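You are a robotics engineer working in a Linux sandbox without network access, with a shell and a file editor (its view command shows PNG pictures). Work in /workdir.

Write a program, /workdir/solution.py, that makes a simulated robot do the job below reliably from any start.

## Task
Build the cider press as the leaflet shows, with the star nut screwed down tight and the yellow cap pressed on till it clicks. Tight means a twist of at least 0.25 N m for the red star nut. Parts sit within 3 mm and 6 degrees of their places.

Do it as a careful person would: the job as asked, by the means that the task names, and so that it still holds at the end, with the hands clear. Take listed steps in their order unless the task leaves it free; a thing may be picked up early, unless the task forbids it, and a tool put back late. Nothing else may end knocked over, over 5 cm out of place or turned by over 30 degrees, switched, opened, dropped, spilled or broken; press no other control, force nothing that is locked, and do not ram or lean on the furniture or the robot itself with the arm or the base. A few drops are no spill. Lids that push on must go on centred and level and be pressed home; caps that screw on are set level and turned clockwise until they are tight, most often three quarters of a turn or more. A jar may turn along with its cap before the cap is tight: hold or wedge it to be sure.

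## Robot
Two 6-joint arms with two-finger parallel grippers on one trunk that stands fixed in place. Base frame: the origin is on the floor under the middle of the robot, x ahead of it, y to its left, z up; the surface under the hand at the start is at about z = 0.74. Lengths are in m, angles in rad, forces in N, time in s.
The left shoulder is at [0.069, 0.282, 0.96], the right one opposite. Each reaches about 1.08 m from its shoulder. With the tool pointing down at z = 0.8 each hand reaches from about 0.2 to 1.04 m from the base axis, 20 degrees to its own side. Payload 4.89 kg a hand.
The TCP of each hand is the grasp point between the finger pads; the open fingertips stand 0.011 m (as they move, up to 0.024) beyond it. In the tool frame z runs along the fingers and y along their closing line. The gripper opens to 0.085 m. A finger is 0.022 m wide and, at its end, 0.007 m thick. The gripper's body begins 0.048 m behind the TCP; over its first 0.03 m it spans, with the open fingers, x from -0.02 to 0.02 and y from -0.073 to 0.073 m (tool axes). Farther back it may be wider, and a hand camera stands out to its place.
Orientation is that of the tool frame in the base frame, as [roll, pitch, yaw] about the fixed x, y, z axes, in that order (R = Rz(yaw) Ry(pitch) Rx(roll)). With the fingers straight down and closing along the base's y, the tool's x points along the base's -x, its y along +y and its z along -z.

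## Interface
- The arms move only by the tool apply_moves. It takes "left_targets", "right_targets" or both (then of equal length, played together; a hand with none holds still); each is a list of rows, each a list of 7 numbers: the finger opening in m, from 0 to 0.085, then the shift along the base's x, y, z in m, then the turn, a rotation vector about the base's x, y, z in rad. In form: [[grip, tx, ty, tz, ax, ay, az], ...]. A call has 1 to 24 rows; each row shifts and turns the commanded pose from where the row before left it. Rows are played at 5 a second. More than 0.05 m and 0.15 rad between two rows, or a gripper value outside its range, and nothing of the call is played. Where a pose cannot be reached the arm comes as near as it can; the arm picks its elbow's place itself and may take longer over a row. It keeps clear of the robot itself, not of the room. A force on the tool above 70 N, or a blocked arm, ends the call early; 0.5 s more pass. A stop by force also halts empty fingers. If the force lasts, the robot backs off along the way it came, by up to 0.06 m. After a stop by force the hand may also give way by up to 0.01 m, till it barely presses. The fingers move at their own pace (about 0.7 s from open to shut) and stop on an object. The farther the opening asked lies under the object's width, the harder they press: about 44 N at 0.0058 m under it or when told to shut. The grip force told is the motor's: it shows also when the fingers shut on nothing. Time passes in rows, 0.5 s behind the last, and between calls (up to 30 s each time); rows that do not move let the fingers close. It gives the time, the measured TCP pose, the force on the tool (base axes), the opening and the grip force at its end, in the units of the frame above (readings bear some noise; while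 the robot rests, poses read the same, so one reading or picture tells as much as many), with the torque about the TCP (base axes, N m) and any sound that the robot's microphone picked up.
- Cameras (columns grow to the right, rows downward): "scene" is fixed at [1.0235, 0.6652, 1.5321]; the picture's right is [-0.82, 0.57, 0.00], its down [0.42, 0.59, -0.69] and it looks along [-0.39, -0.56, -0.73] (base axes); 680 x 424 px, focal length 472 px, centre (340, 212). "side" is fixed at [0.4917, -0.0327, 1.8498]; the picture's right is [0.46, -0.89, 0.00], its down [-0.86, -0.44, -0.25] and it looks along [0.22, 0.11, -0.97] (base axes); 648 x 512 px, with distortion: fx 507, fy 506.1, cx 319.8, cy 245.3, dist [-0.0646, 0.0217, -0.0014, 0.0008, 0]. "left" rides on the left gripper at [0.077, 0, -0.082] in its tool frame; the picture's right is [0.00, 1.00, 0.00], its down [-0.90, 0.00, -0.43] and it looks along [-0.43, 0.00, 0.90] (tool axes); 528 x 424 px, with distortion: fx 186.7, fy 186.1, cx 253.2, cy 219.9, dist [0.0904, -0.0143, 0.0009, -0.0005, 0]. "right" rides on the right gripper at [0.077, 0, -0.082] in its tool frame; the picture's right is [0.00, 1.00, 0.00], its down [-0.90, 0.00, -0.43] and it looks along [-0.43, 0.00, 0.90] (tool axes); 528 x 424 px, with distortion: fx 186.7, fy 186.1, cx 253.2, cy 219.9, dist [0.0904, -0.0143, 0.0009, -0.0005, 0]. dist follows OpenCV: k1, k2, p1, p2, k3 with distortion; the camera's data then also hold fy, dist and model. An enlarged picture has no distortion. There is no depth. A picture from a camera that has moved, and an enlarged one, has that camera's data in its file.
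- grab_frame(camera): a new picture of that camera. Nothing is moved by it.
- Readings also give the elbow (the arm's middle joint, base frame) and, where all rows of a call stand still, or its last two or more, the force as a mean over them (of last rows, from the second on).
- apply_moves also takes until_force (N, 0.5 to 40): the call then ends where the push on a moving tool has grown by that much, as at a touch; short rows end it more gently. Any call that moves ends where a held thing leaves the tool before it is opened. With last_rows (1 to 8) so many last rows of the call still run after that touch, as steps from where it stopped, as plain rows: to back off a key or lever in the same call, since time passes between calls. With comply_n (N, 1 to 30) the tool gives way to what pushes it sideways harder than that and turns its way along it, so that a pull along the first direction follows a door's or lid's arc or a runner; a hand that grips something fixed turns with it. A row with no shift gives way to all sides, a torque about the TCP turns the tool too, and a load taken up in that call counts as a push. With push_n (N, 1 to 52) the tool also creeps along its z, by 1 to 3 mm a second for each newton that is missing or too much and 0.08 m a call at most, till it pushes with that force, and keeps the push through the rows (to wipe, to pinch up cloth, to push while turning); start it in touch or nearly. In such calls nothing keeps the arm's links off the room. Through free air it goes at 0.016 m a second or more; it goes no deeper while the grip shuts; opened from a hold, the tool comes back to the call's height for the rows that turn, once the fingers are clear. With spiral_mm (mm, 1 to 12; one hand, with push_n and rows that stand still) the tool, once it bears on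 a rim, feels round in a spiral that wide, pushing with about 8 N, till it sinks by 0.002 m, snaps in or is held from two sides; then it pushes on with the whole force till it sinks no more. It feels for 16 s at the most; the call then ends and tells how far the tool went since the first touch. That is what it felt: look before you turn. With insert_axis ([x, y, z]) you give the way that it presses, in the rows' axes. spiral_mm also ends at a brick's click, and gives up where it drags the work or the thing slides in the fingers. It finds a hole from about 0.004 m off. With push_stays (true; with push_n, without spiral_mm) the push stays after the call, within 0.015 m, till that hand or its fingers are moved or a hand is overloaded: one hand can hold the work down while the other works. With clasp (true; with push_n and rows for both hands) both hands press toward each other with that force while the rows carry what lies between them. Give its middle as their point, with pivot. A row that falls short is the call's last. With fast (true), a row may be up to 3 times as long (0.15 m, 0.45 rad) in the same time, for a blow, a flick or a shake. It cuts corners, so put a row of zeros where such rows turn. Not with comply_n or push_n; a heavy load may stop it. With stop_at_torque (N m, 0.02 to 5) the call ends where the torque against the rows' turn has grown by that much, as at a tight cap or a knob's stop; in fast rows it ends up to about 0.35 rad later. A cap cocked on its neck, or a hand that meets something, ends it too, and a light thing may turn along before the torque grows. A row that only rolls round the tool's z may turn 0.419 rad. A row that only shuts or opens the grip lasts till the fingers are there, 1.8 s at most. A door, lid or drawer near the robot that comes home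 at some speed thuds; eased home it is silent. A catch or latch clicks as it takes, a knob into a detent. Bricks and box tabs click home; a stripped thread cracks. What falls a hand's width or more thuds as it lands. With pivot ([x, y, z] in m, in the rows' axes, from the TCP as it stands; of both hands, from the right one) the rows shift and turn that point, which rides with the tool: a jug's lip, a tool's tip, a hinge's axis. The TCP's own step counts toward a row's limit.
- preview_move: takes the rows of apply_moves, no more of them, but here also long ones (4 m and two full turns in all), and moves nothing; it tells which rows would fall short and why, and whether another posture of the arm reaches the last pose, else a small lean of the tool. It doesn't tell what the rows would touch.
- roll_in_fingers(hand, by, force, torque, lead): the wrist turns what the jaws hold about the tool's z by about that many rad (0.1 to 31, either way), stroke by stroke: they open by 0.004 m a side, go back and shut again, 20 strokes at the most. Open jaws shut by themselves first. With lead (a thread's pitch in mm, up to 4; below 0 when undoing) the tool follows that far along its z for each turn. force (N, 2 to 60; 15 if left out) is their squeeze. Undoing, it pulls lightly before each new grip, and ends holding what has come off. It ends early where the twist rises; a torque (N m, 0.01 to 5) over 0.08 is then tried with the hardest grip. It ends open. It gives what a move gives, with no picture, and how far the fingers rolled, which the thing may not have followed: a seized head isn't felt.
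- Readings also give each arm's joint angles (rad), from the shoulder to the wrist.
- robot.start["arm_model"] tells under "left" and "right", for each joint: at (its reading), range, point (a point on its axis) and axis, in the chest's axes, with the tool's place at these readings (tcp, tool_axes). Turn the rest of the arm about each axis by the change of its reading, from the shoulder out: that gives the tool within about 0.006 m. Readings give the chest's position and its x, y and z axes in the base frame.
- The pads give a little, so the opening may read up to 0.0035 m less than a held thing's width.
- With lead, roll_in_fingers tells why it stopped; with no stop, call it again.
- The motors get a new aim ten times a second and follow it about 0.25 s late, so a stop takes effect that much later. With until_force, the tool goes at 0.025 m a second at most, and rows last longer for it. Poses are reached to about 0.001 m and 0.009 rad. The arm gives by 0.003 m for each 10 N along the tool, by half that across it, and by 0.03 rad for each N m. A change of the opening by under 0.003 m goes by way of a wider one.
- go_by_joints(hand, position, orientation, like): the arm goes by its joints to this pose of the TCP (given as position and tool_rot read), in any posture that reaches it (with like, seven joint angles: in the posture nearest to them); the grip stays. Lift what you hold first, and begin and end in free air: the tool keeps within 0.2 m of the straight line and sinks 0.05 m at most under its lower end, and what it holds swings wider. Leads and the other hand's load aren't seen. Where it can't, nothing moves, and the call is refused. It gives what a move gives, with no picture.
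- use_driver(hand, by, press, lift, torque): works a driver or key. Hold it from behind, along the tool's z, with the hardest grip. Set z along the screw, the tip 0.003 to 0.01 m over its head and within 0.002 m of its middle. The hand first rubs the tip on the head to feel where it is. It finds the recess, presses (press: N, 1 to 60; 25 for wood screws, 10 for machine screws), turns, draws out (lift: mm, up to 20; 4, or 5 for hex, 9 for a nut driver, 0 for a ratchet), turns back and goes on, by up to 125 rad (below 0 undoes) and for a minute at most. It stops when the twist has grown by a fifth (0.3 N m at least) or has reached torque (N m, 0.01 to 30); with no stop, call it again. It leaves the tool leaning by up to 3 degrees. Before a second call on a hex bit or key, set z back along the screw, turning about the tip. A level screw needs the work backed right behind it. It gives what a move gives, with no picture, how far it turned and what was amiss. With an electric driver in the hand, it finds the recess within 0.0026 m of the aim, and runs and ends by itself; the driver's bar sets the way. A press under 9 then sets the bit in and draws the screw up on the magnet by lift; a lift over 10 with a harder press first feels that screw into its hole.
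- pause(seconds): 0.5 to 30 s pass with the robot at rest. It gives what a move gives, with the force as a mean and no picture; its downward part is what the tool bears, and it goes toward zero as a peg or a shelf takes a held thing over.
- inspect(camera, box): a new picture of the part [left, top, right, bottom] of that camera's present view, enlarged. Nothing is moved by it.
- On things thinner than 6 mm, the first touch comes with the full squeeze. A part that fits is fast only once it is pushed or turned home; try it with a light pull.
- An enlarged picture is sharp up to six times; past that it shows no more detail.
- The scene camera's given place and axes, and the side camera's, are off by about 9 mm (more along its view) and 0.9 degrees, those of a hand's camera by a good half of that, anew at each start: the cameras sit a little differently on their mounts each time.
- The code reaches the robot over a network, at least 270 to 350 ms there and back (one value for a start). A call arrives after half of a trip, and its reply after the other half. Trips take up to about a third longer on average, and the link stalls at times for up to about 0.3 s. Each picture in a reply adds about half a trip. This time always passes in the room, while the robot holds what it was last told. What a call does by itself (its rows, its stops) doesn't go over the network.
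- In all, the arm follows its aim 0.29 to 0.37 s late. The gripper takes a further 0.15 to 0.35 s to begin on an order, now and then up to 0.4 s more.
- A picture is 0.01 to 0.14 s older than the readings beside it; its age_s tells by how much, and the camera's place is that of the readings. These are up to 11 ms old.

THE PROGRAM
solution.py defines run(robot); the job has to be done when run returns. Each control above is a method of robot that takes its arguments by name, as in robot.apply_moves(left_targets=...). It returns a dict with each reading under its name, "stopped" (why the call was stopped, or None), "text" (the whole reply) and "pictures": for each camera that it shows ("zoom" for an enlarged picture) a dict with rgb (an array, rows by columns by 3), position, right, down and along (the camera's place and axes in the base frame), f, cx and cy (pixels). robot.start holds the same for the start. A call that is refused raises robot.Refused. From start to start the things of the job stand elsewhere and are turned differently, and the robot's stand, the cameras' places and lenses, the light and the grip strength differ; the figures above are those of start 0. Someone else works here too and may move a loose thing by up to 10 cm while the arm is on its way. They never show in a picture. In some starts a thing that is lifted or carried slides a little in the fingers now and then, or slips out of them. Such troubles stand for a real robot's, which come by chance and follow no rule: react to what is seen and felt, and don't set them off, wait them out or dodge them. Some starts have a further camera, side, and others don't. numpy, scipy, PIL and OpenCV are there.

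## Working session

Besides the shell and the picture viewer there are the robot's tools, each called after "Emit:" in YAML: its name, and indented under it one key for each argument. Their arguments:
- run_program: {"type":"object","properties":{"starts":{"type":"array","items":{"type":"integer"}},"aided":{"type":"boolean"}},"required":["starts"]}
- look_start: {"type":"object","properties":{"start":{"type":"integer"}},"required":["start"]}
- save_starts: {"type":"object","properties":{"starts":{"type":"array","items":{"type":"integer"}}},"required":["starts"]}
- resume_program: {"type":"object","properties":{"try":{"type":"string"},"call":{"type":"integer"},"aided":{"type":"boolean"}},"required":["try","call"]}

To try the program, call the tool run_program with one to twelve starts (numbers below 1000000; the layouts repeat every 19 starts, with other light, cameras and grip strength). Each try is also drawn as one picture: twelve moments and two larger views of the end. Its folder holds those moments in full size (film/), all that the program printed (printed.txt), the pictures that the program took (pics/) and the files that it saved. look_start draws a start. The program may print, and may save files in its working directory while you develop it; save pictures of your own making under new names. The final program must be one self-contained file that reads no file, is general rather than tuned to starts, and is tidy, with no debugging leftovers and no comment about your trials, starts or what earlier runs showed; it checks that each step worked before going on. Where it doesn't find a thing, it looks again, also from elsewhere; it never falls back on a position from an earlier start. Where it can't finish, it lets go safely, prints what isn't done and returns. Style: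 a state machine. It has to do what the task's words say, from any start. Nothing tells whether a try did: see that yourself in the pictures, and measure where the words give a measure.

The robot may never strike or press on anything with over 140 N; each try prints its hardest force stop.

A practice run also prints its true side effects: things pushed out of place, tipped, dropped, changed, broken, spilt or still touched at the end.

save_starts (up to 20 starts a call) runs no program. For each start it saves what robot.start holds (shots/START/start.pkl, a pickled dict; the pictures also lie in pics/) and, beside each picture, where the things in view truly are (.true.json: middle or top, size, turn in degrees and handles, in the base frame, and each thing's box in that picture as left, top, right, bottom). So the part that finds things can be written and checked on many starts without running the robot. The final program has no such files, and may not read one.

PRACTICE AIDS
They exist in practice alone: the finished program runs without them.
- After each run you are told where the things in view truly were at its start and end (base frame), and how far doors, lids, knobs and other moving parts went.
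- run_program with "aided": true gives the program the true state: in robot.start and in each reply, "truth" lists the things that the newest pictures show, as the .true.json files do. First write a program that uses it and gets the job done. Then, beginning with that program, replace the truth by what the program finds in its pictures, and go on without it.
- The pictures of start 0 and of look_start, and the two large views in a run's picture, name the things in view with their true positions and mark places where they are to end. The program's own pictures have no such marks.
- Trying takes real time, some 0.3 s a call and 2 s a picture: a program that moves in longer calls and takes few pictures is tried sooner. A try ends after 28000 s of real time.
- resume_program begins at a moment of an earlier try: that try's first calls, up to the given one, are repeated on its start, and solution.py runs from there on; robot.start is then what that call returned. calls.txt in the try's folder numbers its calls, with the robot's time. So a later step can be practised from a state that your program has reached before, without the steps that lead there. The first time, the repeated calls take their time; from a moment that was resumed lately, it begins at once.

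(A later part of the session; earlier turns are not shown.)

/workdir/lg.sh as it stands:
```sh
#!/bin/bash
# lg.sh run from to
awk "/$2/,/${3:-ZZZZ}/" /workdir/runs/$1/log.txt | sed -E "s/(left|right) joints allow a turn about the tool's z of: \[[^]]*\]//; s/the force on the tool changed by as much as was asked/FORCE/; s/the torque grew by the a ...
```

```bash
cd /workdir; cat src/z_dev.py dev/vt.py dev/x4.py build.py
```

```text
# ================= development only =================
import re, pickle, time, traceback, base64, zlib
np.set_printoptions(precision=2, suppress=True, linewidth=200)
_LOG = []
_FITS = []
_VIEWS = {}
_BODIES = {v: k for k, v in list(globals().items()) if isinstance(v, Body)}
_DEV = dict(n=0, clock=0, truth=[], job=None, setup=None, resume=None)
_print = print
def log(*a):
    _LOG.append(' '.join(map(str, a)))
def print(*a):
    log('PRINT', *a); _print('%d' % _DEV['n'], *a)
def _p(p):
    return '[%.1f %.1f %.1f y%.1f l%.1f]' % (*(p[:3, 3] * 1e3), yaw_of(p) / DEG, lean_of(p) / DEG)
def _tw(t):
    return '(%.1f %.1f %.1f | %.1f %.1f %.1f)' % (*(t[:3] * 1e3), *(t[3:] / DEG))
class _Robot:
    def __init__(s, r):
        s.r, s.start, s.Refused = r, r.start, r.Refused
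    def __getattr__(s, name):
        def call(**kw):
            _DEV['n'] += 1
            rep = getattr(s.r, name)(**kw)
            if rep.get('truth') is not None and rep.get('pictures'): _DEV['truth'] = rep['truth']
            if name == 'inspect':
                if _DEV['n'] < 4: log(list(rep))
                return rep
            for h in ('left', 'right'):
                if h + '_targets' in kw or kw.get('hand') == h:
                    rows = np.array(kw.get(h + '_targets', [[0] * 7]))
                    opts = {k: v for k, v in kw.items() if 'targets' not in k}
                    text = rep['text']
                    extra = ' '.join(l for l in text.split('\n') if not l.startswith(('left_', 'right_', 'chest', 'clock')) and 'joints allow' not in l)
                    extra = extra.replace('the force on the tool changed by as much as was asked', 'FORCE').replace('the torque grew by the amount asked', 'TORQUE').replace('stopped in ', '')
                    extra = re.sub(r'; the commanded pose[^.]*?(\.\s|$)', ' ', re.sub(r'\((left|right) hand\)', '', extra))[:200]
                    log('  #%d t%.0f %s %s n%d g%.0f sum%s %s -> %s w%.1f gf%.0f F%s T%s %s' % (
                        _DEV['n'], rep['clock'], name[:5], h[0], len(rows), rows[-1, 0] * 1e3, _tw(rows[:, 1:].sum(0)), opts or '',
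                        np.round(np.array(rep[h + '_position']) * 1e3, 1), rep[h + '_width'] * 1e3, rep[h + '_grasp_force'],
                        np.array(rep[h + '_contact_force']), np.array(rep[h + '_wrist_torque']), extra))
            _DEV['clock'] = rep.get('clock', 0)
            return rep
        return call
_view_init = View.__init__
def _vi(s, *a):
    _view_init(s, *a); s.n = _DEV['n']; _VIEWS[s.n] = (s.lens, s.tool, s.width)
View.__init__ = _vi
_group_init = Group.__init__
def _gi(s, origin, things):
    _group_init(s, origin, things); s.items = [(_BODIES[b], inv(origin) @ p) for b, p in things]
Group.__init__ = _gi
_fit = fit
_TN = dict(PAN='pan', FOOT='foot', STAVE='stave', HOOP='hoop', PLATE='plate', BLOCK='block', THRUST='thrust')
def fit(views, body, pose, freedom, span, scene=(), frame=None):
    f = _fit(views, body, pose, freedom, span, scene, frame)
    items = getattr(body, 'items', None) or [(_BODIES[body], np.eye(4))]
    name = items[0][0]
    _FITS.append(dict(views=[(v.n, v.lens.mount, v.width) for v in views], items=items, start=pose, pose=f.pose, score=f.score, freedom=freedom, span=span,
                      frame=frame, scene=[(_BODIES[b], p) for b, p in scene], state=_DEV.get('state')))
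    if _DEV.get('state') not in ('survey', 'calibrate', 'take_stock') and not _DEV.get('quiet'):
        tr = ''
        c = carry(f.pose, globals()[name].middle)
        T = [t for t in _DEV['truth'] if name in _TN and _TN[name] in t['name'] and views[-1].n == _DEV['n']]
        if T:
            t = min(T, key=lambda t: norm(t['centre'] - c)); tr = 'truth-fit %s yaw %s tilt %s' % (np.round((t['centre'] - c) * 1e3, 1), t['yaw'], t['tilt'])
        d = gap(pose, f.pose) if frame is None else twist_of(inv(frame) @ f.pose @ inv(pose) @ frame)
        log('  #%d fit %s%s s%.2f n%d %s d%s %s' % (views[0].n, name, '+%d' % (len(items) - 1) if len(items) > 1 else '', f.score, f.seen, _p(f.pose), _tw(d), tr))
    return f
_feel = Arm.feel_down
def _fd(s, *a):
    r = _feel(s, *a); j = _DEV['job']
    if s.load and j.step:
        log('     height %.1f off %s' % (j.height() * 1e3, _tw(gap(j.seat() @ j.move.seated, s.pose @ s.hold))))
    return r
Arm.feel_down = _fd
def _wrap(name):
    f = getattr(Job, name)
    def g(s):
        _DEV['state'] = name
        log('== %s %s  #%d t%.0f cpu%.0f' % (name, s.step.name if s.step else '', _DEV['n'], _DEV['clock'], time.process_time()))
        r = f(s)
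        if name in ('take_stock', 'calibrate'):
            log([(_BODIES[t.body], None if t.pose is None else _p(t.pose)) for t in (s.pan, s.rack, s.leaflet, *s.parts.values())])
            log([_tw(twist_of(inv(CAMERA) @ a.lens.mount)) for a in s.rig.arms])
            if name == 'take_stock' and _DEV['setup']: return _DEV['setup'](s) or r
        return r
    g.__name__ = name
    setattr(Job, name, g)
for _n in ('survey', 'calibrate', 'take_stock', 'find', 'pick', 'place', 'screw', 'press', 'release', 'check', 'recover', 'finish', 'tighten', 'put_down', 'give_up'):
    if hasattr(Job, _n): _wrap(_n)
_locate = Volume.locate
_LOCS = []
def _lc(s, body, hints=()):
    _DEV['quiet'] = True; n0 = len(_FITS); t0 = time.process_time()
    r = _locate(s, body, hints)
    _DEV['quiet'] = False; del _FITS[n0:]
    name = _BODIES[body]
    T = [t for t in _DEV['truth'] if name in _TN and _TN[name] in t['name']]
    _LOCS.append(dict(views=[v.n for v in s.views], name=name, scene=[(_BODIES[b], p) for b, p in s.scene], hints=list(hints), lower=s.lower, upper=s.points[-1, -1, -1], cell=s.cell,
                      results=[(f.pose, f.score, f.seen) for f in r], truth=T))
    log('  #%d LOCATE%d %s cpu%.0f' % (_DEV['n'], len(_LOCS) - 1, name, time.process_time() - t0), *['s%.2f n%d %s' % (f.score, f.seen, _p(pose_of(carry(f.pose, body.middle), turn_of(f.pose)))) for f in r[:3]])
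    if T and r:
        t = min(T, key=lambda t: norm(t['centre'] - carry(r[0].pose, body.middle))); log('     truth', np.round(np.array(t['centre']) * 1e3), t['yaw'], t['tilt'])
    return r
Volume.locate = _lc
_seated = Job.is_seated
def _is(s):
    log('     misplacement', misplacement(s.part.body, s.part.pose, s.seat(s.step)) * (1e3, 1e3, 1 / DEG)); return _seated(s)
Job.is_seated = _is
_cal = calibrate
def calibrate(*a):
    r = _cal(*a); log('  calibration %.2f' % r[1]); return r
_plan = plan_move
def plan_move(*a, **k):
    m = _plan(*a, **k)
    log('  plan', a[1].name, 'none' if not m else '')
    if m: log('     ', m.arm.name, 'tilt %.0f w%.0f early %.1f' % (np.degrees(np.arcsin(-m.grasp.tool[2, 0])), m.grasp.width * 1e3, m.grasp.early * 1e3))
    return m
def run(robot):
    try:
        job = _DEV['job'] = Job(_Robot(robot))
        job.run()
    except Exception:
        print(traceback.format_exc()[-900:])
    finally:
        _print('end t%.0f calls %d' % (_DEV['clock'], _DEV['n']))
        open('log.txt', 'w').write('\n'.join(_LOG) + '\n')
        pickle.dump(_FITS, open('fits.pkl', 'wb')); pickle.dump(_LOCS, open('locs.pkl', 'wb'))
        pickle.dump({n: (l.mount, t, w) for n, (l, t, w) in _VIEWS.items()}, open('views.pkl', 'wb'))
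from core import *
from ld import load,grid
import time,pickle,json
np.set_printoptions(precision=2,suppress=True,linewidth=170)
def mkviews(S,lenses=None):
    lenses=lenses or {h:Lens() for h in('left','right')}
    V=[]
    for s in S:
        v=View(s,lenses[s['hand']],min(.085,s.get('width',.085))); v.s=s; V.append(v)
    return V,lenses
def draw(v,items,scene=(),k=2):
    im=cv2.resize(((np.clip(np.exp(v.levels[0])-10,0,255)/255.)**.7*255).astype(np.uint8),None,fx=k,fy=k,interpolation=cv2.INTER_CUBIC)
    for body,pose in items:
        P,T,N,c,w=v.visible_edges(body,pose,[x for x in list(scene)+list(items) if x[1] is not pose])
        for u,ww in zip(v.project(P),w): cv2.circle(im,tuple(int(a) for a in np.round((u*k+(k-1)/2)*4)),5,(0,255,0) if ww>.9 else (0,255,255) if ww>.5 else (0,80,255),-1,cv2.LINE_AA,shift=2)
    return im
def show(p): return f"{p[0,3]*1e3:.2f} {p[1,3]*1e3:.2f} {p[2,3]*1e3:.2f} yaw {yaw_of(p)/DEG:.2f} lean {lean_of(p)/DEG:.2f}"
from scipy.spatial import cKDTree
def resid(items,body,span=.002,scene=lambda p:()):
    """items: (view,pose). Per shape and level: outward and upward correction of the model in mm."""
    pts=[(k,r) for k,s in enumerate(body.shapes) for r in s.edges(.001)]
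    tree=cKDTree([r[:3] for k,r in pts]); G={}
    for v,pose in items:
        e=v.measure(body,pose,scene(pose),span)
        if e is None: continue
        R=e.response; o=np.arange(-15,16)[None]*e.steps[:,None]
        pk=np.zeros_like(R); pk[:,1:-1]=np.tanh(2*R[:,1:-1])*(R[:,1:-1]>=R[:,:-2])*(R[:,1:-1]>R[:,2:])
        b=np.clip((pk*np.exp(-.5*(o/span*1.3)**2)).argmax(1),1,29); i=np.arange(len(b))
        a,m,c=R[i,b-1],R[i,b],R[i,b+1]; off=o[i,b]+np.clip((c-a)/(4*m-2*a-2*c+1e-9),-.5,.5)*e.steps
        loc=carry(inv(pose),e.points); n=e.normals@pose[:3,:3]
        for j,t in enumerate(tree.query(loc)[1]):
            k,r=pts[t]; lvl='top' if r[8]>.9 else 'low' if r[8]<-.9 else 'side'
            wall=r[9:12] if lvl!='side' else unit(r[6:9]+r[9:12])
            if m[j]>.1: G.setdefault((k,lvl,float(e.weights[j])),[]).append((n[j]@wall,n[j][2],off[j],m[j]))
    for key in sorted(G):
        g=np.array(G[key])
        if len(g)<12: continue
        x=least_squares(lambda x:np.r_[g[:,:2]@x-g[:,2]*1e3,x*[.1,.3]],[0.,0],loss='cauchy',f_scale=.3).x
        print(key,len(g),'out %.2f up %.2f'%tuple(x),'med %.2f mad %.2f resp %.2f'%(np.median(g[:,2])*1e3,np.median(abs(g[:,:2]@x-g[:,2]*1e3)),np.median(g[:,3])))
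import core,glob,os
def getview(run,n,mount=None,width=.085):
    calls=[int(l.split()[0]) for l in open(f'/workdir/runs/{run}/calls.txt') if 'inspect' in l]
    files=sorted(glob.glob(f'/workdir/runs/{run}/pics/*_zoom.json'),key=lambda p:int(p.split('/')[-1].split('_')[0]))
    d=files[calls.index(n)-(len(calls)-len(files))][:-5]
    J=json.load(open(d+'.json')); pic={k:np.array(v) if isinstance(v,list) else v for k,v in J.items()}
    pic['rgb']=cv2.imread(d+'.png')[...,::-1].copy()
    L=mount if isinstance(mount,Lens) else Lens()
    if mount is not None and not isinstance(mount,Lens): L.mount=mount
    vp=f'/workdir/runs/{run}/views.pkl'
    if os.path.exists(vp):
        m,tool,width=pickle.load(open(vp,'rb'))[n]
        if mount is None: L.mount=m
    else: tool=pose_of(pic['position'],Rotation.from_matrix(np.column_stack([pic[k] for k in('right','down','along')])).as_rotvec())@inv(CAMERA)
    v=View(pic,L,tool,width); v.n=n; return v
def fits(run): return pickle.load(open(f'/workdir/runs/{run}/fits.pkl','rb'))
def B(n): return getattr(core,n)
def sheet(run,ns,out='/workdir/s1.png',cols=3,scale=.6,raw=False):
    F=fits(run); ims=[]
    for n in ns:
        fs=[f for f in F if f['views'][0][0]==n]
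        if not fs: ims.append(draw(getview(run,n),[])); continue
        best={}
        for f in fs:
            k=f['items'][0][0]
            if k not in best or f['score']>best[k]['score']+.06: best[k]=f
        f=fs[0]; v=getview(run,*f['views'][0])
        ims.append(draw(v,[] if raw else [(B(b),f['pose']@p) for f in best.values() for b,p in f['items']],[]))
    grid(ims,out,cols,scale,ns)
import random
_R = random.Random()
_travel = Arm.travel
_dropped = set()
def _tr(s, pose, scene):
    j = _DEV['job']
    key = len(j.steps)
    if not (s.load and _DEV['state'] == 'place' and key not in _dropped): return _travel(s, pose, scene)
    _dropped.add(key); _R.seed(int(j.pan.pose[0, 3] * 1e6) + key)
    if _R.random() > (0.3 if s.load is STAVE else 0.75): return _travel(s, pose, scene)
    rows = s.rows_to(pose, scene); k = _R.randrange(len(rows))
    rows = [[0.0 if i < k else min(OPEN, s.width + 0.008), *map(float, r)] for i, r in enumerate(rows[:k + 3] + [STILL] * 2)]
    log('  INDUCED DROP at row %d' % k)
    if len(rows) > 24: s.rig.call('apply_moves', **{s.name + '_targets': rows[:-24]})
    s.rig.call('apply_moves', **{s.name + '_targets': rows[-24:]})
    s.load = None; s.set_grip(0.0)
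    raise Trouble('induced drop')
Arm.travel = _tr
import sys,glob
src=''.join(open(f).read() for f in sorted(glob.glob('/workdir/src/[a-y]_*.py')))
open('/workdir/dev/core.py','w').write(src)
if len(sys.argv)>1:
    if sys.argv[1]!='final': src+='\n\n'+open('/workdir/src/z_dev.py').read()+'\n'+(open(sys.argv[1]).read() if sys.argv[1]!='dev' else '')
    open('/workdir/solution.py','w').write(src)
```

```bash
cd /workdir; ./lg.sh 011_start38 '== take_stock' '#175' | grep -v '^ #[0-9]* t' | cut -c1-260 | head -70
```

```text
== take_stock #32 t78 cpu17
[('PAN', '[747.9 97.1 740.5 y-86.1 l0.0]'), ('RACK', '[710.7 405.4 740.0 y98.5 l0.0]'), ('LEAFLET', '[929.0 -181.0 740.0 y-1.7 l0.0]'), ('STRAINER', '[611.5 -89.2 740.0 y0 l0.0]'), ('FOOT', '[518.1 294.9 740.0 y-4.7 l0.0]'), ('HOOP', '[776.0 -109.2 740.0 y171.
['(2.0 -0.3 9.3 | 0 -0.3 0.1)', '(4.3 6.6 -12.3 | 0 0 0.5)']
== pick strainer #32 t78 cpu33
 plan strainer 
 right tilt 0 w12 early 0
 #34 fit STRAINER s0.89 n145 [611.6 -90.1 740.0 y20.0 l0.0] d(0 -0.9 0 | 0 0 0) 
== place strainer #38 t113 cpu36
 #40 fit STRAINER s0.82 n67 [644.3 89.7 807.0 y33.6 l0.6] d(-0.2 0 -0.2 | 0 0.5 0) 
 #40 fit STRAINER s0.83 n105 [634.8 84.2 805.4 y33.6 l0.6] d(10.8 0.4 1.4 | -0.3 0.6 0) 
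 #40 fit PAN s0.77 n215 [748.2 96.6 740.5 y-86.2 l0.0] d(0.4 -0.5 0 | 0 0 0) truth-fit [-0.6 0.2 -0.5] yaw -86.0 tilt 0
 height 0.1 off (-0.3 0.2 0.1 | 0 0 -0.2)
== release strainer #42 t124 cpu37
== check strainer #44 t128 cpu37
 #45 fit PAN s0.74 n278 [748.1 96.4 740.7 y-86.1 l0.0] d(-0.1 -0.2 0.2 | 0 0 0) truth-fit [-0.5 0.3 -0.7] yaw -86.0 tilt 0
 #45 fit STRAINER s0.90 n50 [644.7 89.9 775.3 y-86.2 l0.4] d(0 0.2 0.4 | -0.2 -0.3 0) 
 misplacement [0.43 0.2 0.36]
== pick foot ring #45 t128 cpu37
 plan foot ring 
 left tilt 36 w22 early 3.5
 #49 fit FOOT s0.08 n310 [519.4 294.3 740.2 y-40.4 l0.0] d(1.3 -0.6 0.2 | 0 0 0.3) truth-fit [ 49.6 -58.3 -0.2] yaw 174.0 tilt 0
PRINT foot ring: it is not where it was
== recover foot ring #49 t144 cpu40
== find foot ring #50 t147 cpu40
 #59 LOCATE0 FOOT cpu2 s0.01 n1240 [517.9 294.6 748.0 y-37.0 l0.0]
 truth [569. 236. 748.] 174.0 0
 #62 fit FOOT s0.90 n318 [568.9 235.2 739.4 y29.9 l0.0] d(2.9 2.2 -0.6 | 0 0 1.9) 
 #62 fit FOOT s0.90 n318 [568.9 235.2 739.4 y29.9 l0.0] d(2.9 -12.8 -0.6 | 0 0 5.9) 
 #62 fit FOOT s0.90 n318 [568.9 235.2 739.5 y-6.0 l0.0] d(5.9 17.2 -0.5 | 0 0 -10.0) 
 #62 fit FOOT s0.90 n318 [568.9 235.2 739.4 y29.9 l0.0] d(-9.1 11.2 -0.6 | 0 0 -2.1) 
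 #62 fit FOOT s0.90 n318 [568.9 235.2 739.5 y29.9 l0.0] d(17.9 -0.8 -0.5 | 0 0 1.9) 
 #72 LOCATE1 FOOT cpu4 s0.76 n150 [1038.0 424.5 862.7 y81.9 l43.7] s0.72 n97 [1019.4 452.5 880.5 y-151.8 l43.7] s0.72 n149 [1039.7 353.6 860.4 y14.4 l43.7]
 truth [569. 236. 748.] 174.0 0
 #81 LOCATE2 FOOT cpu3 s0.01 n919 [1046.2 349.6 865.1 y20.9 l46.8] s0.01 n1118 [1044.0 423.1 862.7 y82.9 l40.6] s0.01 n911 [1045.1 341.9 861.9 y113.9 l42.0]
 truth [569. 236. 748.] 174.0 0
 #90 LOCATE3 FOOT cpu3 s0.02 n1100 [1042.3 353.6 864.2 y14.9 l41.9] s0.02 n657 [1034.4 452.7 874.2 y10.0 l137.2] s0.02 n753 [1024.0 450.4 881.1 y-153.2 l37.6]
 truth [569. 236. 748.] 174.0 0
 #99 LOCATE4 FOOT cpu1
 #102 fit PAN+1 s0.73 n2703 [747.6 96.9 741.1 y-86.2 l0.1] d(-0.5 0.4 0.4 | 0 0.1 -0.1) truth-fit [-0.1 -0.1 -1.1] yaw -86.0 tilt 0
 #108 LOCATE5 FOOT cpu5 s0.11 n188 [746.6 114.6 768.3 y-175.6 l8.9] s0.09 n476 [735.7 77.5 774.3 y46.9 l8.9] s0.07 n263 [730.1 115.2 768.5 y-89.8 l9.0]
 truth [569. 236. 748.] 174.0 0
PRINT foot ring: it is not in sight
== recover foot ring #108 t308 cpu75
== find foot ring #109 t317 cpu75
 #113 fit FOOT s0.92 n310 [569.4 235.7 739.5 y29.9 l0.0] d(0.4 5.7 -0.5 | 0 0 1.9) 
 #113 fit FOOT s0.65 n310 [569.2 235.1 741.4 y-5.6 l0.0] d(3.2 -9.9 1.4 | 0 0 -9.6) 
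 #113 fit FOOT s0.92 n310 [569.4 235.7 739.5 y29.9 l0.0] d(15.4 -0.3 -0.5 | 0 0 1.9) 
 #113 fit FOOT s0.92 n310 [569.4 235.7 739.5 y29.9 l0.0] d(12.4 14.7 -0.5 | 0 0 1.9) 
 #113 fit FOOT s0.48 n310 [569.2 235.3 740.7 y16.9 l0.0] d(-2.8 20.3 0.7 | 0 0 -7.1) 
 #123 LOCATE6 FOOT cpu4 s0.75 n84 [837.5 635.3 898.7 y110.8 l55.7] s0.72 n120 [843.0 653.7 871.7 y-5.5 l124.2] s0.71 n124 [784.7 651.1 876.1 y90.1 l55.8]
 truth [569. 236. 748.] 174.0 0
 #133 LOCATE7 FOOT cpu3 s0.05 n983 [843.6 651.7 872.2 y-146.3 l119.5] s0.04 n1115 [783.7 650.8 874.9 y91.5 l60.5] s0.03 n1116 [806.5 644.2 880.9 y127.0 l123.2]
 truth [569. 236. 748.] 174.0 0
 #142 LOCATE8 FOOT cpu3 s0.05 n1266 [785.7 653.8 871.7 y89.8 l60.4] s0.04 n1027 [847.3 655.0 868.6 y-148.3 l119.7] s0.02 n1086 [806.3 638.0 878.3 y132.4 l117.4]
 truth [569. 236. 748.] 174.0 0
 #151 LOCATE9 FOOT cpu1 s0.03 n906 [1038.4 216.3 874.1 y109.3 l43.8]
 truth [569. 236. 748.] 174.0 0
 #154 fit PAN+1 s0.78 n2705 [747.7 97.1 741.1 y-86.2 l0.1] d(0.1 0.2 -0.1 | 0 0 0) truth-fit [-0.2 -0.3 -1.1] yaw -86.0 tilt 0
 #160 LOCATE10 FOOT cpu3 s0.15 n17 [764.6 94.4 750.2 y16.3 l175.6] s0.01 n1188 [750.2 94.1 796.4 y-86.5 l2.4] s0.01 n1197 [748.9 98.7 809.2 y-89.2 l0.8]
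 truth [569. 236. 748.] 174.0 0
PRINT foot ring: it is not in sight
== recover foot ring #160 t459 cpu106
== find foot ring #161 t467 cpu106
 #165 fit FOOT s0.91 n310 [568.7 235.5 739.4 y29.9 l0.0] d(2.7 2.5 -0.6 | 0 0 1.9) 
 #165 fit FOOT s0.91 n310 [568.7 235.5 739.4 y-6.1 l0.0] d(14.7 11.5 -0.6 | 0 0 -10.1) 
 #165 fit FOOT s0.91 n310 [568.7 235.5 739.4 y29.8 l0.0] d(-0.3 17.5 -0.6 | 0 0 5.8) 
 #165 fit FOOT s0.91 n310 [568.7 235.5 739.4 y29.8 l0.0] d(2.7 -12.5 -0.6 | 0 0 5.8) 
 #169 fit FOOT s0.23 n315 [767.4 -115.5 739.2 y4.3 l0.0] d(6.4 5.5 -0.8 | 0 0 0.3) 
 #175 LOCATE11 FOOT cpu3 s0.66 n625 [568.4 235.5 748.0 y29.9 l0.0] s0.48 n315 [777.7 652.4 887.6 y72.8 l117.4] s0.48 n329 [799.0 654.9 882.4 y-70.4 l117.4]
```

```bash
cd /workdir; ./lg.sh 011_start38 '#222 ' '#245' | cut -c1-230 | head -40; echo ......; ./lg.sh 011_start38 '== pick top hoop' '#420' | grep -v '^ #[0-9]* t' | cut -c1-260 | head -40
```

```text
 #222 fit STAVE s0.89 n70 [798.5 35.4 897.8 y-50.9 l0.4] d(-0.4 0.4 0 | -0.2 -0.1 0.2) truth-fit [-0.7 -1.1 -0.8] yaw -51.0 tilt 0
 #222 fit STAVE s0.90 n70 [798.7 35.6 897.1 y-50.9 l1.9] d(-2.7 0.3 2.3 | -0.2 1.7 0.2) truth-fit [-2.2 -2.3 -0.1] yaw -51.0 tilt 0
 #222 fit PAN+2 s0.85 n763 [747.9 98.0 740.9 y-85.8 l0.1] d(-0.7 0.5 0.3 | 0 0.1 0.2) truth-fit [-0.3 -0.9 -0.9] yaw -86.0 tilt 0
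 #222 fit FOOT s0.85 n274 [747.5 97.5 785.8 y-86.2 l0.3] d(0.1 0 0 | 0 0 0) truth-fit [ 0.5 -0.4 -0.8] yaw 130.0 tilt 0
 #223 t627 l n6 g0 sum(-11.7 14.7 -84.3 | -0.1 -0.1 0.7) -> [783.5 44.5 918.8] w10.9 gf34 F[-0.1 -0.2 -0.5] T[ 0.03 0. -0.02] 
 #224 fit STAVE s0.71 n70 [787.4 49.3 811.3 y-49.8 l0.5] d(0 0 0.1 | 0 0.2 0) truth-fit [ 0.1 -1.2 -0.3] yaw -50.0 tilt 0
 #224 fit STAVE s0.77 n70 [787.9 49.5 810.1 y-49.7 l2.8] d(-3.2 0 3.6 | 0 2.8 -0.1) truth-fit [-1.9 -2.9 1. ] yaw -50.0 tilt 0
 #224 fit PAN+2 s0.83 n751 [747.9 97.8 741.1 y-85.7 l0.2] d(0 -0.2 0.2 | 0 0.1 0.1) truth-fit [-0.6 -0.7 -1.1] yaw -86.0 tilt 0
 #224 fit FOOT s0.83 n269 [747.6 97.3 786.1 y-86.1 l0.4] d(0 0 0 | 0 0 0.1) truth-fit [ 0.4 -0.3 -1.1] yaw 130.0 tilt 0
 #225 t630 l n2 g0 sum(-0.7 0.5 -6.7 | 0.2 -0.2 -0.3) -> [783.4 44.6 912.6] w10.9 gf35 F[-0.1 -0.3 0.3] T[-0.01 0.03 0.01] 
 #226 t633 l n13 g0 sum(-0.4 0.3 -64.5 | 0 0 0) {'until_force': 6} -> [782.4 45. 893.2] w10.9 gf35 F[ 0.2 -0.4 1. ] T[ 0. -0.06 0.02] row 13 : FORCE 
 height 0.1 off (-0.1 -0.2 0.1 | 0 -0.1 -0.3)
== release stave #226 t633 cpu139
 #227 t635 l n1 g21 sum(0 0 0 | 0 0 0) -> [782.4 45.1 893.1] w20.7 gf0 F[ 0. 0.1 -0.3] T[0.04 0.01 0.01] 
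 #228 t637 l n5 g21 sum(0 0 50.0 | 0 0 0) -> [782. 44.9 943.3] w20.7 gf0 F[ 0.2 -0.2 -0.6] T[ 0.01 -0.01 -0.01] 
== check stave #228 t637 cpu139
 #229 fit PAN+2 s0.85 n738 [747.6 98.0 741.2 y-85.9 l0.3] d(-0.3 0.1 0.1 | 0 0.1 -0.2) truth-fit [-0.4 -0.9 -1.3] yaw -86.0 tilt 0
 #229 fit STAVE s0.79 n114 [786.9 50.5 783.3 y-46.8 l1.4] d(-0.2 0.3 -2.3 | -1.1 0.9 3.2) truth-fit [-0.9 -2.2 1.7] yaw -50.0 tilt 0
 misplacement [0.33 2.81 3.67]
PRINT stave: it does not seem to sit right
== recover stave #229 t637 cpu139
 #230 t640 l n4 g21 sum(0 0 30.0 | 0 0 0) -> [782.3 45.1 972.6] w20.7 gf0 F[ 0.6 0.5 -0.6] T[-0.06 -0.01 0.03] 
== find stave #230 t640 cpu139
 #231 t644 l n15 g85 sum(23.6 24.8 14.0 | 8.8 43.7 -97.3) -> [806.2 70.3 986.6] w85.2 gf0 F[ 1.4 -0.2 0.2] T[-0.01 -0.01 0.01] 
 #232 t648 l n14 g85 sum(-5.7 22.8 40.4 | -20.8 12.4 -77.8) -> [ 799.6 93.4 1027. ] w85.2 gf0 F[-1.1 -0.3 -0.2] T[ 0.01 0. -0.01] 
 #234 t652 l n14 g85 sum(-36.2 0.8 0.1 | -0.5 -3.1 82.9) -> [ 763.7 93.5 1026.3] w85.2 gf0 F[-0.2 -0.8 0.6] T[ 0.01 -0.01 0.04] 
 #236 t657 l n15 g85 sum(-20.5 -63.6 0.8 | 4.5 -1.6 86.1) -> [ 743.8 29.5 1027.7] w85.2 gf0 F[-0.4 0.7 -0.6] T[0.03 0.01 0.02] 
 #238 t662 l n15 g85 sum(20.6 -3.2 -0.6 | 1.4 3.6 83.1) -> [ 764.5 27.2 1027.6] w85.2 gf0 F[-1. 0.4 -0.3] T[ 0.03 0.01 -0.01] 
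 #233 fit PAN+2 s0.77 n2550 [748.0 97.3 741.0 y-86.0 l0.1] d(0.4 -0.7 -0.2 | 0 -0.2 -0.1) truth-fit [-0.5 -0.3 -1. ] yaw -86.0 tilt 0
 #239 LOCATE13 STAVE cpu8 s0.80 n406 [786.7 49.3 835.4 y-50.4 l0.1] s0.79 n406 [786.7 49.3 835.4 y129.7 l0.1] s0.79 n406 [786.7 49.4 835.4 y-50.3 l0.1]
 truth [787. 49. 835.] -50.0 0
 misplacement [0.18 0.36 0.24]
== pick stave #239 t662 cpu151
 plan stave 
 left tilt 30 w11 early 0
 #240 t679 l n18 g21 sum(-90.8 370.7 -128.6 | 10.5 -25.3 -97.9) -> [672.9 397.2 896.6] w20.6 gf0 F[ 0.2 -0.3 1.2] T[-0.03 0.01 0. ] 
 #241 fit RACK+8 s0.61 n812 [711.7 403.5 741.1 y98.2 l0.0] d(0.4 0.2 0.3 | 0 0 0) 
 #241 fit STAVE s0.91 n90 [684.9 399.8 747.1 y-81.6 l0.2] d(-0.1 0.2 0 | 0.1 -0.2 0.2) truth-fit [-0.7 -0.7 -1.1] yaw -81.0 tilt 0
 #242 t681 l n1 g21 sum(0.8 0.7 -15.3 | 0.4 0.1 0.3) -> [673.7 398.3 881.4] w20.6 gf0 F[-0.5 -0.3 0. ] T[-0.01 -0.03 0.02] 
 #243 t683 l n1 g21 sum(0 0 -27.0 | 0 0 0) {'until_force': 8} -> [674.6 399.1 855.4] w20.6 gf0 F[ 0.7 0. -1.1] T[-0.02 -0.01 0. ] 
......
== pick top hoop #361 t937 cpu181
 plan top hoop 
 right tilt 0 w18 early 0
 #365 fit HOOP s0.75 n220 [776.8 -108.7 739.6 y-8.5 l0.0] d(0.8 0.5 -0.4 | 0 0 0.3) truth-fit [-0.8 -0.3 0.4] yaw -8.0 tilt 0
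== place top hoop #369 t959 cpu182
 #371 fit HOOP s0.88 n167 [745.3 96.2 970.9 y-86.2 l0.9] d(0.2 -0.1 0.1 | -0.6 0.1 -0.2) truth-fit [-0.2 0.8 0.1] yaw -86.0 tilt 0
 #371 fit HOOP s0.89 n169 [745.4 95.3 970.8 y-86.2 l2.6] d(-1.0 -0.1 3.4 | -0.6 2.1 -0.1) truth-fit [-0.4 2. 0.2] yaw -86.0 tilt 0
 #371 fit PAN+2 s0.74 n545 [748.1 97.3 741.0 y-86.1 l0.2] d(-0.1 1.1 -0.4 | 0 0.2 0.3) truth-fit [-0.5 -0.2 -1. ] yaw -86.0 tilt 0
 #373 fit HOOP s0.89 n167 [748.9 98.0 897.7 y-86.3 l0.3] d(0.4 0.1 0 | 0.2 -0.3 0.1) truth-fit [ 0. -0. 1.3] yaw -86.0 tilt 0
 #373 fit HOOP s0.89 n166 [749.0 98.3 897.7 y-86.4 l1.1] d(0.9 0.1 -1.2 | 0.3 -1.0 0.2) truth-fit [-0. -0.4 1.3] yaw -86.0 tilt 0
 #373 fit PAN+2 s0.77 n411 [748.3 97.0 740.3 y-86.2 l0.2] d(0.2 -0.4 -0.7 | 0 0.1 0) truth-fit [-0.9 0.2 -0.3] yaw -86.0 tilt 0
 height -1.0 off (1.6 -1.2 -0.7 | 0.2 -0.3 -0.2)
== release top hoop #375 t975 cpu184
== check top hoop #377 t979 cpu184
 #378 fit PAN+2 s0.85 n338 [748.0 96.9 740.2 y-86.2 l0.2] d(-0.3 -0.1 0 | 0 0 0) truth-fit [-0.6 0.3 -0.2] yaw -86.0 tilt 0
 #378 fit HOOP s0.91 n223 [750.8 95.2 870.8 y-86.9 l1.0] d(2.2 -1.3 -1.4 | -0.3 0.9 -0.8) truth-fit [-0.9 0.7 1.2] yaw -86.0 tilt 0
 misplacement [2.78 2.61 1.19]
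PRINT top hoop: it does not seem to sit right
== recover top hoop #378 t979 cpu185
== find top hoop #379 t981 cpu185
 #384 fit PAN+2 s0.72 n2399 [747.7 97.2 740.4 y-86.2 l0.1] d(-0.3 0.3 0.1 | -0.1 -0.1 0) truth-fit [-0.1 -0.2 -0.4] yaw -86.0 tilt 0
 #390 LOCATE14 HOOP cpu3 s0.27 n1438 [750.5 95.8 879.5 y-86.7 l0.8] s0.27 n1438 [750.5 95.8 879.5 y-86.7 l0.8] s0.26 n1441 [750.6 96.0 880.6 y-86.6 l0.6]
 truth [750. 96. 880.] -86.0 0
 #395 fit HOOP s0.43 n161 [269.5 -59.3 738.7 y46.8 l0.0] d(3.5 10.7 -1.3 | 0 0 -1.2) 
 #401 fit HOOP s0.40 n315 [724.8 -364.2 736.9 y138.3 l0.0] d(2.8 -0.2 -3.1 | 0 0 0.3) 
 #397 fit HOOP s0.55 n23 [793.9 67.0 740.3 y60.7 l0.0] d(-27.1 -4.0 0.3 | 0 0 -8.3) 
 #394 fit HOOP s0.31 n192 [265.9 81.2 739.5 y55.4 l0.0] d(-3.1 4.2 -0.5 | 0 0 1.4) 
 #397 fit HOOP s0.47 n80 [818.6 94.1 740.3 y133.8 l0.0] d(0.6 8.1 0.3 | 0 0 1.8) 
 #404 LOCATE15 HOOP cpu2 s0.75 n228 [1038.9 400.8 855.6 y89.1 l135.8] s0.74 n365 [998.4 369.3 895.1 y84.6 l135.7] s0.73 n327 [734.2 635.1 896.3 y-33.1 l121.1]
 truth [750. 96. 880.] -86.0 0
 #413 LOCATE16 HOOP cpu2 s0.12 n853 [1135.1 395.8 827.2 y-34.7 l99.2] s0.06 n1271 [1039.2 419.2 866.0 y43.5 l40.2] s0.03 n783 [1044.5 299.2 862.8 y155.8 l133.9]
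 truth [750. 96. 880.] -86.0 0
 #422 LOCATE17 HOOP cpu2 s0.12 n730 [1105.5 393.1 882.5 y-21.3 l97.5] s0.06 n1266 [1041.2 420.9 864.9 y46.2 l40.9] s0.02 n897 [1046.6 298.0 859.6 y160.7 l135.1]
 truth [750. 96. 880.] -86.0 0
 #431 LOCATE18 HOOP cpu1 s0.03 n1164 [734.0 635.7 898.5 y-37.4 l120.2]
 truth [750. 96. 880.] -86.0 0
 #434 fit PAN+2 s0.65 n2628 [747.6 97.2 740.7 y-86.2 l0.1] d(-0.1 0 0.3 | 0 0 0) truth-fit [ 0. -0.2 -0.7] yaw -86.0 tilt 0
 #440 LOCATE19 HOOP cpu2 s0.25 n1437 [750.4 95.9 879.7 y-86.8 l1.0] s0.25 n1438 [750.4 96.0 880.4 y-86.6 l0.7] s0.22 n93 [744.2 106.7 777.8 y-19.5 l174.2]
 truth [750. 96. 880.] -86.0 0
PRINT top hoop: it is not in sight
```

```bash
cd /workdir; ./lg.sh 011_start20 '== tighten' 'ZZZ' | cut -c1-250 | head -90
```

```text
== tighten star nut #357 t858 cpu100
 #358 t861 r n6 g0 sum(0 0 0 | 0 0 -0.9) {'push_n': 10} -> [719.9 19.7 943. ] w76.1 gf20 F[-0.3 -1.9 9.2] T[-0.03 0.04 0.15] 
 #359 t863 r n6 g0 sum(0 0 0 | 0 0 -0.9) {'push_n': 10} -> [719.9 19.7 942.8] w76.1 gf20 F[-0.4 -0.9 8.3] T[-0.29 0.01 0.18] 
 #360 t865 r n6 g0 sum(0 0 0 | 0 0 -0.9) {'push_n': 10} -> [719.9 19.7 942.7] w76.1 gf20 F[-1.8 0. 7.8] T[ 0.14 -0.04 0.23] 
 #361 t867 r n6 g0 sum(0 0 0 | 0 0 -0.9) {'push_n': 10} -> [720. 19.7 942.6] w76.1 gf20 F[-0.8 -1.1 9.9] T[0.02 0.11 0.19] 
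 #362 t869 r n6 g0 sum(0 0 0 | 0 0 -0.9) {'push_n': 10} -> [720. 19.6 942.4] w76.1 gf20 F[-1.3 -0.3 8.6] T[ 0.21 -0.04 0.25] 
 #363 t872 r n6 g0 sum(0 0 0 | 0 0 -0.9) {'push_n': 10} -> [720.1 19.5 942.3] w76.1 gf20 F[-0.3 -0.4 9.4] T[-0.02 -0.05 0.16] 
 #364 t874 r n6 g0 sum(0 0 0 | 0 0 -0.9) {'push_n': 10} -> [720.1 19.5 942.2] w76.1 gf20 F[-2. -0.8 9.3] T[0. 0.1 0.14] 
 #365 t876 r n6 g0 sum(0 0 0 | 0 0 -0.9) {'push_n': 10} -> [720.1 19.5 942.1] w76.1 gf20 F[-1.1 -1.4 8.5] T[ 0.03 -0.03 0.26] 
 #366 t878 r n6 g0 sum(0 0 0 | 0 0 -0.9) {'push_n': 10} -> [720.1 19.5 941.9] w76.1 gf20 F[-1.9 -0.5 9.2] T[-0.11 -0.04 0.3 ] 
 #367 t880 r n6 g0 sum(0 0 0 | 0 0 -0.9) {'push_n': 10} -> [720.1 19.5 941.9] w76.1 gf20 F[-1.9 -0.6 8.5] T[ 0. -0.07 0.28] 
 #368 t883 r n6 g0 sum(0 0 0 | 0 0 -0.9) {'push_n': 10} -> [720. 19.4 941.8] w76.1 gf20 F[0.2 0.6 8.8] T[-0.13 -0.08 0.39] 
 #369 t885 r n6 g0 sum(0 0 0 | 0 0 -0.9) {'push_n': 10} -> [720. 19.4 941.7] w76.1 gf19 F[-1.5 -2.2 9.2] T[0.18 0.01 0.29] 
 #370 t887 r n6 g0 sum(0 0 0 | 0 0 -0.9) {'push_n': 10} -> [720. 19.4 941.5] w76.1 gf19 F[-1.9 -1. 10.1] T[-0.18 0.09 0.39] 
 #371 t889 r n6 g0 sum(0 0 0 | 0 0 -0.9) {'push_n': 10} -> [720. 19.4 941.4] w76.1 gf19 F[-2.1 -0.7 8.9] T[0.03 0.02 0.35] 
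 #372 t891 r n6 g0 sum(0 0 0 | 0 0 -0.9) {'push_n': 10} -> [720.2 19.6 941.3] w76.1 gf19 F[ 0.1 -0.7 8.6] T[ 0.05 -0.08 0.43] 
 #373 t894 r n6 g0 sum(0 0 0 | 0 0 -0.9) {'push_n': 10} -> [720.2 19.6 941.2] w76.1 gf19 F[-1.1 -2.1 8.8] T[ 0.2 -0.06 0.39] 
 #374 t896 r n6 g0 sum(0 0 0 | 0 0 -0.9) {'push_n': 10} -> [720.2 19.6 941. ] w76.1 gf20 F[-1.5 -0.4 10.7] T[-0.16 0.07 0.44] 
 #375 t898 r n6 g0 sum(0 0 0 | 0 0 -0.9) {'push_n': 10} -> [720.2 19.5 940.9] w76.1 gf20 F[-0.7 -1.2 9.5] T[-0.08 0.08 0.38] 
 #376 t900 r n6 g0 sum(0 0 0 | 0 0 -0.9) {'push_n': 10} -> [720.3 19.6 940.4] w76.2 gf20 F[-1. -1.4 9.8] T[-0.07 0.01 0.38] 
 #377 t902 r n6 g0 sum(0 0 0 | 0 0 -0.9) {'push_n': 10} -> [720.4 19.6 939.9] w76.2 gf20 F[-1.8 -0.9 10.2] T[ 0.03 -0.02 0.36] 
PRINT star nut: it does not get tight
== recover star nut #377 t902 cpu100
 #378 t905 r n1 g85 sum(0 0 0 | 0 0 0) -> [720.4 19.6 939.9] w85.0 gf0 F[ 0.2 0.1 -0.3] T[-0.01 0.06 0. ] 
 #379 t907 r n4 g85 sum(0 0 30.0 | 0 0 0) -> [720. 19.7 964.5] w85.0 gf0 F[-0.9 -0.3 0.1] T[-0.03 -0.02 -0.03] 
== find star nut #379 t907 cpu100
 #380 t912 r n16 g85 sum(-4.4 -392.2 241.7 | 0 0.2 -8.3) -> [ 715.1 -374.1 1207.1] w85.0 gf0 F[-0.4 0.3 0.3] T[-0.03 -0.01 0.02] 
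 #381 t917 r n15 g85 sum(-315.6 -307.5 -46.2 | 0.2 0.2 -12.7) -> [ 400.2 -679.6 1160.6] w85.0 gf0 F[ 0.6 -0.2 0.4] T[0.03 0.01 0. ] 
 #382 t921 l n14 g85 sum(297.9 -240.9 33.0 | -8.9 -3.1 -99.1) -> [ 698.4 437.6 1192. ] w85.4 gf0 F[0.4 0.2 0.6] T[0.03 0.01 0. ] 
 #383 t924 l n13 g85 sum(35.8 -377.9 -65.4 | -10.7 -2.4 -75.8) -> [ 733.5 60.3 1127.5] w85.4 gf0 F[0.1 0.9 0. ] T[-0.01 0. 0. ] 
 #385 t929 l n15 g85 sum(-36.3 4.1 -0.4 | -1.0 -3.6 83.1) -> [ 697.1 64.2 1126.9] w85.4 gf0 F[-0.8 -0.1 -0.3] T[ 0.01 -0.03 0.02] 
 #387 t934 l n15 g85 sum(-24.4 -62.7 0.2 | 4.3 -1.5 85.6) -> [ 673.4 1.8 1127.4] w85.4 gf0 F[-0.7 0.8 -0.3] T[0.03 0. 0.04] 
 #389 t938 l n14 g85 sum(8.0 3.5 -0.3 | 1.5 2.7 83.0) -> [ 680.4 5. 1126.7] w85.4 gf0 F[ 0.1 -0.3 -0.3] T[ 0.01 -0.01 0.03] 
 #384 fit PAN+6 s0.70 n2773 [719.4 19.7 740.5 y-68.1 l0.0] d(-0.4 0 -0.4 | 0 0 0.4) truth-fit [-0.6 -0.5 -0.5] yaw -68.0 tilt 0
 #390 LOCATE0 NUT cpu10 s0.62 n1030 [719.7 19.9 932.9 y-93.6 l0.4] s0.62 n1028 [719.7 19.9 932.9 y86.5 l0.4] s0.62 n1030 [719.7 19.9 932.9 y-93.5 l0.4]
 misplacement [0.28 0.84 0.44]
== pick star nut #390 t938 cpu115
 plan star nut 
 left tilt 0 w76 early 10.0
 #391 t957 l n18 g85 sum(38.9 14.8 -137.8 | -17.7 9.3 -107.2) -> [719.8 20.6 989. ] w85.4 gf0 F[ 0.4 -0.4 0.5] T[-0.02 -0.01 0.05] 
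 #392 fit NUT s0.69 n259 [720.1 19.5 921.7 y-3.5 l0.0] d(0.8 -0.3 -0.2 | 0 0 0.1) 
 #393 t958 l n1 g85 sum(0.3 -1.1 -18.3 | 0.3 0.1 -0.1) -> [720.6 19.1 971.3] w85.4 gf0 F[-0.6 -0.4 -0.3] T[-0.01 0. 0.05] 
 #394 t960 l n1 g85 sum(0 0 -27.0 | 0 0 0) {'until_force': 8} -> [720.8 19.1 944.2] w85.4 gf0 F[-0.1 1. 0.6] T[ 0. -0.02 -0.02] 
 #395 t963 l n1 g0 sum(0 0 0 | 0 0 0) -> [720.8 19.3 944.4] w75.9 gf19 F[ 1.5 2.5 -0.5] T[-0.37 -0.05 -0.1 ] 
== screw star nut #395 t963 cpu115
 #396 t964 l n22 g0 sum(0 0 0 | 0 0 -166.6) {'push_n': 5, 'stop_at_torque': 0.2} -> [720.7 19.3 944.1] w75.9 gf20 F[ 3. 1.3 -0.1] T[-0.03 0.08 -0.62] row 2 : TORQUE 
== tighten star nut #396 t964 cpu115
== release star nut #396 t964 cpu115
 #397 t966 l n1 g85 sum(0 0 0 | 0 0 0) -> [720.8 19.3 944.1] w85.3 gf0 F[-0.6 0.2 0.5] T[-0.01 0.01 -0.01] 
 #398 t968 l n5 g85 sum(0 0 50.0 | 0 0 0) -> [720.6 18.8 993.8] w85.3 gf0 F[-0.4 0.1 0.1] T[ 0.01 -0.02 0.02] 
== check star nut #398 t968 cpu115
 #399 fit PAN+6 s0.77 n704 [719.4 19.5 740.9 y-68.2 l0.0] d(0 -0.3 0.5 | 0 0 -0.1) truth-fit [-0.5 -0.2 -0.9] yaw -68.0 tilt 0
 #399 fit NUT s0.71 n251 [720.3 19.7 921.5 y-5.1 l0.9] d(1.0 -0.2 -1.0 | 0.9 -0.2 -1.0) 
 misplacement [0.99 2.06 0.91]
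== pick yellow cap #399 t968 cpu116
 plan yellow cap 
 left tilt 15 w20 early 1.0
 #400 t973 l n15 g34 sum(199.2 86.1 -177.9 | -6.8 -14.7 -35.4) -> [918.1 104.5 816.9] w33.7 gf0 F[ 0.3 0.3 -0.3] T[-0.01 -0.01 0.02] 
 #401 fit CAP s0.01 n69 [922.9 102.2 740.0 y-40.0 l0.0] d(0 -0.1 0 | 0 0 0) 
PRINT yellow cap: it is not where it was
== recover yellow cap #401 t973 cpu116
 #402 t976 l n4 g34 sum(0 0 30.0 | 0 0 0) -> [919.3 105.2 846.3] w33.9 gf0 F[-0.1 0.2 0.1] T[ 0.01 -0.03 0.03] 
== find yellow cap #402 t976 cpu116
 #403 t980 l n17 g85 sum(-59.9 62.0 96.5 | 0.9 6.3 -97.7) -> [859.4 166.7 942.4] w85.2 gf0 F[-0.4 0.6 0.8] T[ 0.04 -0.01 -0.02] 
 #405 t984 l n14 g85 sum(34.9 -23.9 0.4 | -0.9 -3.4 82.8) -> [894.4 143.3 943.6] w85.2 gf0 F[ 0.8 0.5 -0.2] T[0. 0.02 0.01] 
 #407 t989 l n15 g85 sum(-13.9 -66.6 -0.8 | 4.8 -1.0 86.2) -> [879.9 76.4 942.5] w85.2 gf0 F[-0.1 0.2 -1.1] T[ 0.01 -0.01 0.02] 
 #409 t993 l n14 g85 sum(-47.8 26.4 0.3 | 0.9 3.2 82.8) -> [832.9 103.1 942.8] w85.2 gf0 F[0.5 0.1 0.5] T[ 0.04 -0.02 0.03] 
 #410 LOCATE1 CAP cpu1 s0.00 n278 [925.2 103.4 749.0 y-40.0 l0.0]
 #411 t999 l n13 g85 sum(-115.8 434.3 186.6 | -14.6 6.2 -41.1) -> [ 715.9 537.9 1128.8] w85.2 gf0 F[ 0. -0.1 0.9] T[-0.01 -0.02 0. ] 
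 #412 t1003 l n13 g85 sum(-317.1 142.6 30.6 | -6.1 -5.5 -42.8) -> [ 399.6 680.3 1158.9] w85.2 gf0 F[ 0.8 0.2 -0.3] T[ 0.01 -0.03 -0.02] 
 #413 t1007 l n16 g85 sum(120.4 -510.3 -18.9 | 0.3 7.4 5.7) -> [ 519.6 169.6 1139.8] w85.2 gf0 F[-1. -0.9 0.3] T[0.03 0.02 0.02] 
 #413 t1007 r n16 g85 sum(119.3 509.5 -20.5 | -0.6 6.8 -5.9) -> [ 519.1 -169. 1139.5] w85.0 gf0 F[0.1 0.6 0.6] T[0. 0.01 0.04] 
 #416 t1010 l n7 g85 sum(190.4 20.4 20.2 | 0.1 -18.4 0.1) -> [ 710. 191.9 1160.9] w85.2 gf0 F[-0.9 0.1 0.4] T[ 0.02 -0.03 -0.02] 
 #416 t1010 r n7 g85 sum(190.9 -21.0 20.5 | 0 -18.3 0.1) -> [ 710. -190.9 1160.5] w85.0 gf0 F[-0.8 1.2 0.7] T[-0.03 -0.01 0. ] 
 #419 t1014 l n9 g85 sum(20.0 278.1 -0.9 | 0.1 -0.3 -0.3) -> [ 729.3 468.7 1160.6] w85.2 gf0 F[ 0.7 -0.1 0. ] T[-0.01 0.04 0. ] 
 #419 t1014 r n9 g85 sum(20.0 -279.1 -0.5 | 0.1 -0.1 0) -> [ 730.4 -470. 1159.6] w85.0 gf0 F[ 0. -0.1 -0.1] T[0.04 0. 0. ] 
 #422 t1018 l n8 g85 sum(-209.3 1.3 -20.6 | 0 18.7 -0.1) -> [ 519.9 470.1 1139.1] w85.2 gf0 F[-0.1 -0.3 -0.2] T[ 0.03 -0.01 -0.01] 
 #422 t1018 r n8 g85 sum(-210.4 0 -19.6 | 0 18.3 -0.2) -> [ 520.8 -470.3 1139.3] w85.0 gf0 F[-0.4 -0.1 0.4] T[-0.01 0.04 0.06] 
 #417 fit CAP s0.87 n64 [841.9 138.0 740.2 y0.0 l0.0] d(14.9 1.0 0.2 | 0 0 0) 
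 #424 fit CAP s0.16 n64 [519.8 -598.5 740.2 y0 l0.0] d(1.8 -3.5 0.2 | 0 0 0) 
 #417 fit CAP s0.87 n64 [842.1 138.0 739.7 y0.0 l0.0] d(0.1 -2.0 -0.3 | 0 0 0) 
 #421 fit CAP s0.24 n63 [576.5 -598.3 740.1 y0.0 l0.0] d(1.5 -3.3 0.1 | 0 0 0) 
 #421 fit CAP s0.15 n70 [852.4 -598.6 739.9 y0 l0.0] d(-4.6 -0.6 -0.1 | 0 0 0) 
 #424 LOCATE2 CAP cpu1 s0.74 n63 [838.5 138.2 757.3 y-3.5 l7.3] s0.72 n63 [842.5 137.9 749.0 y-3.6 l0.0] s0.65 n63 [823.5 139.0 794.9 y2.0 l11.7]
 #425 t1027 r n7 g85 sum(-120.8 -209.7 20.7 | 0.4 -6.9 5.8) -> [ 399.1 -680.5 1161.1] w85.0 gf0 F[-0.2 0.2 -0.4] T[ 0.01 -0.02 0.01] 
 #426 t1031 l n13 g85 sum(231.8 -115.2 -51.1 | -17.0 -3.9 -91.7) -> [ 752.9 354.2 1088. ] w85.2 gf0 F[-0.6 -0.1 0.4] T[-0.04 0.01 0.02] 
 #427 t1035 l n13 g85 sum(108.2 -178.1 -136.9 | -16.1 -7.6 -75.9) -> [860.7 176.2 951.4] w85.2 gf0 F[-0.2 0.4 0.7] T[-0.01 0.03 0.02] 
 #429 t1039 l n14 g85 sum(-51.6 1.8 -0.3 | -0.4 -3.5 82.6) -> [809.6 178.1 951.3] w85.2 gf0 F[0.3 0.7 0.3] T[ 0.01 -0.04 -0.02] 
 #431 t1044 l n15 g85 sum(-12.9 -66.4 -0.2 | 4.9 -0.6 86.0) -> [796.6 111.6 950.8] w85.2 gf0 F[-0.3 -0.2 -0.4] T[ 0.02 -0.04 0. ] 
 #433 t1048 l n15 g85 sum(35.4 -6.7 0.3 | 1.3 3.0 83.1) -> [831.9 104.6 951.1] w85.2 gf0 F[-0.1 0.2 -0.1] T[ 0.01 -0.03 0.02] 
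```

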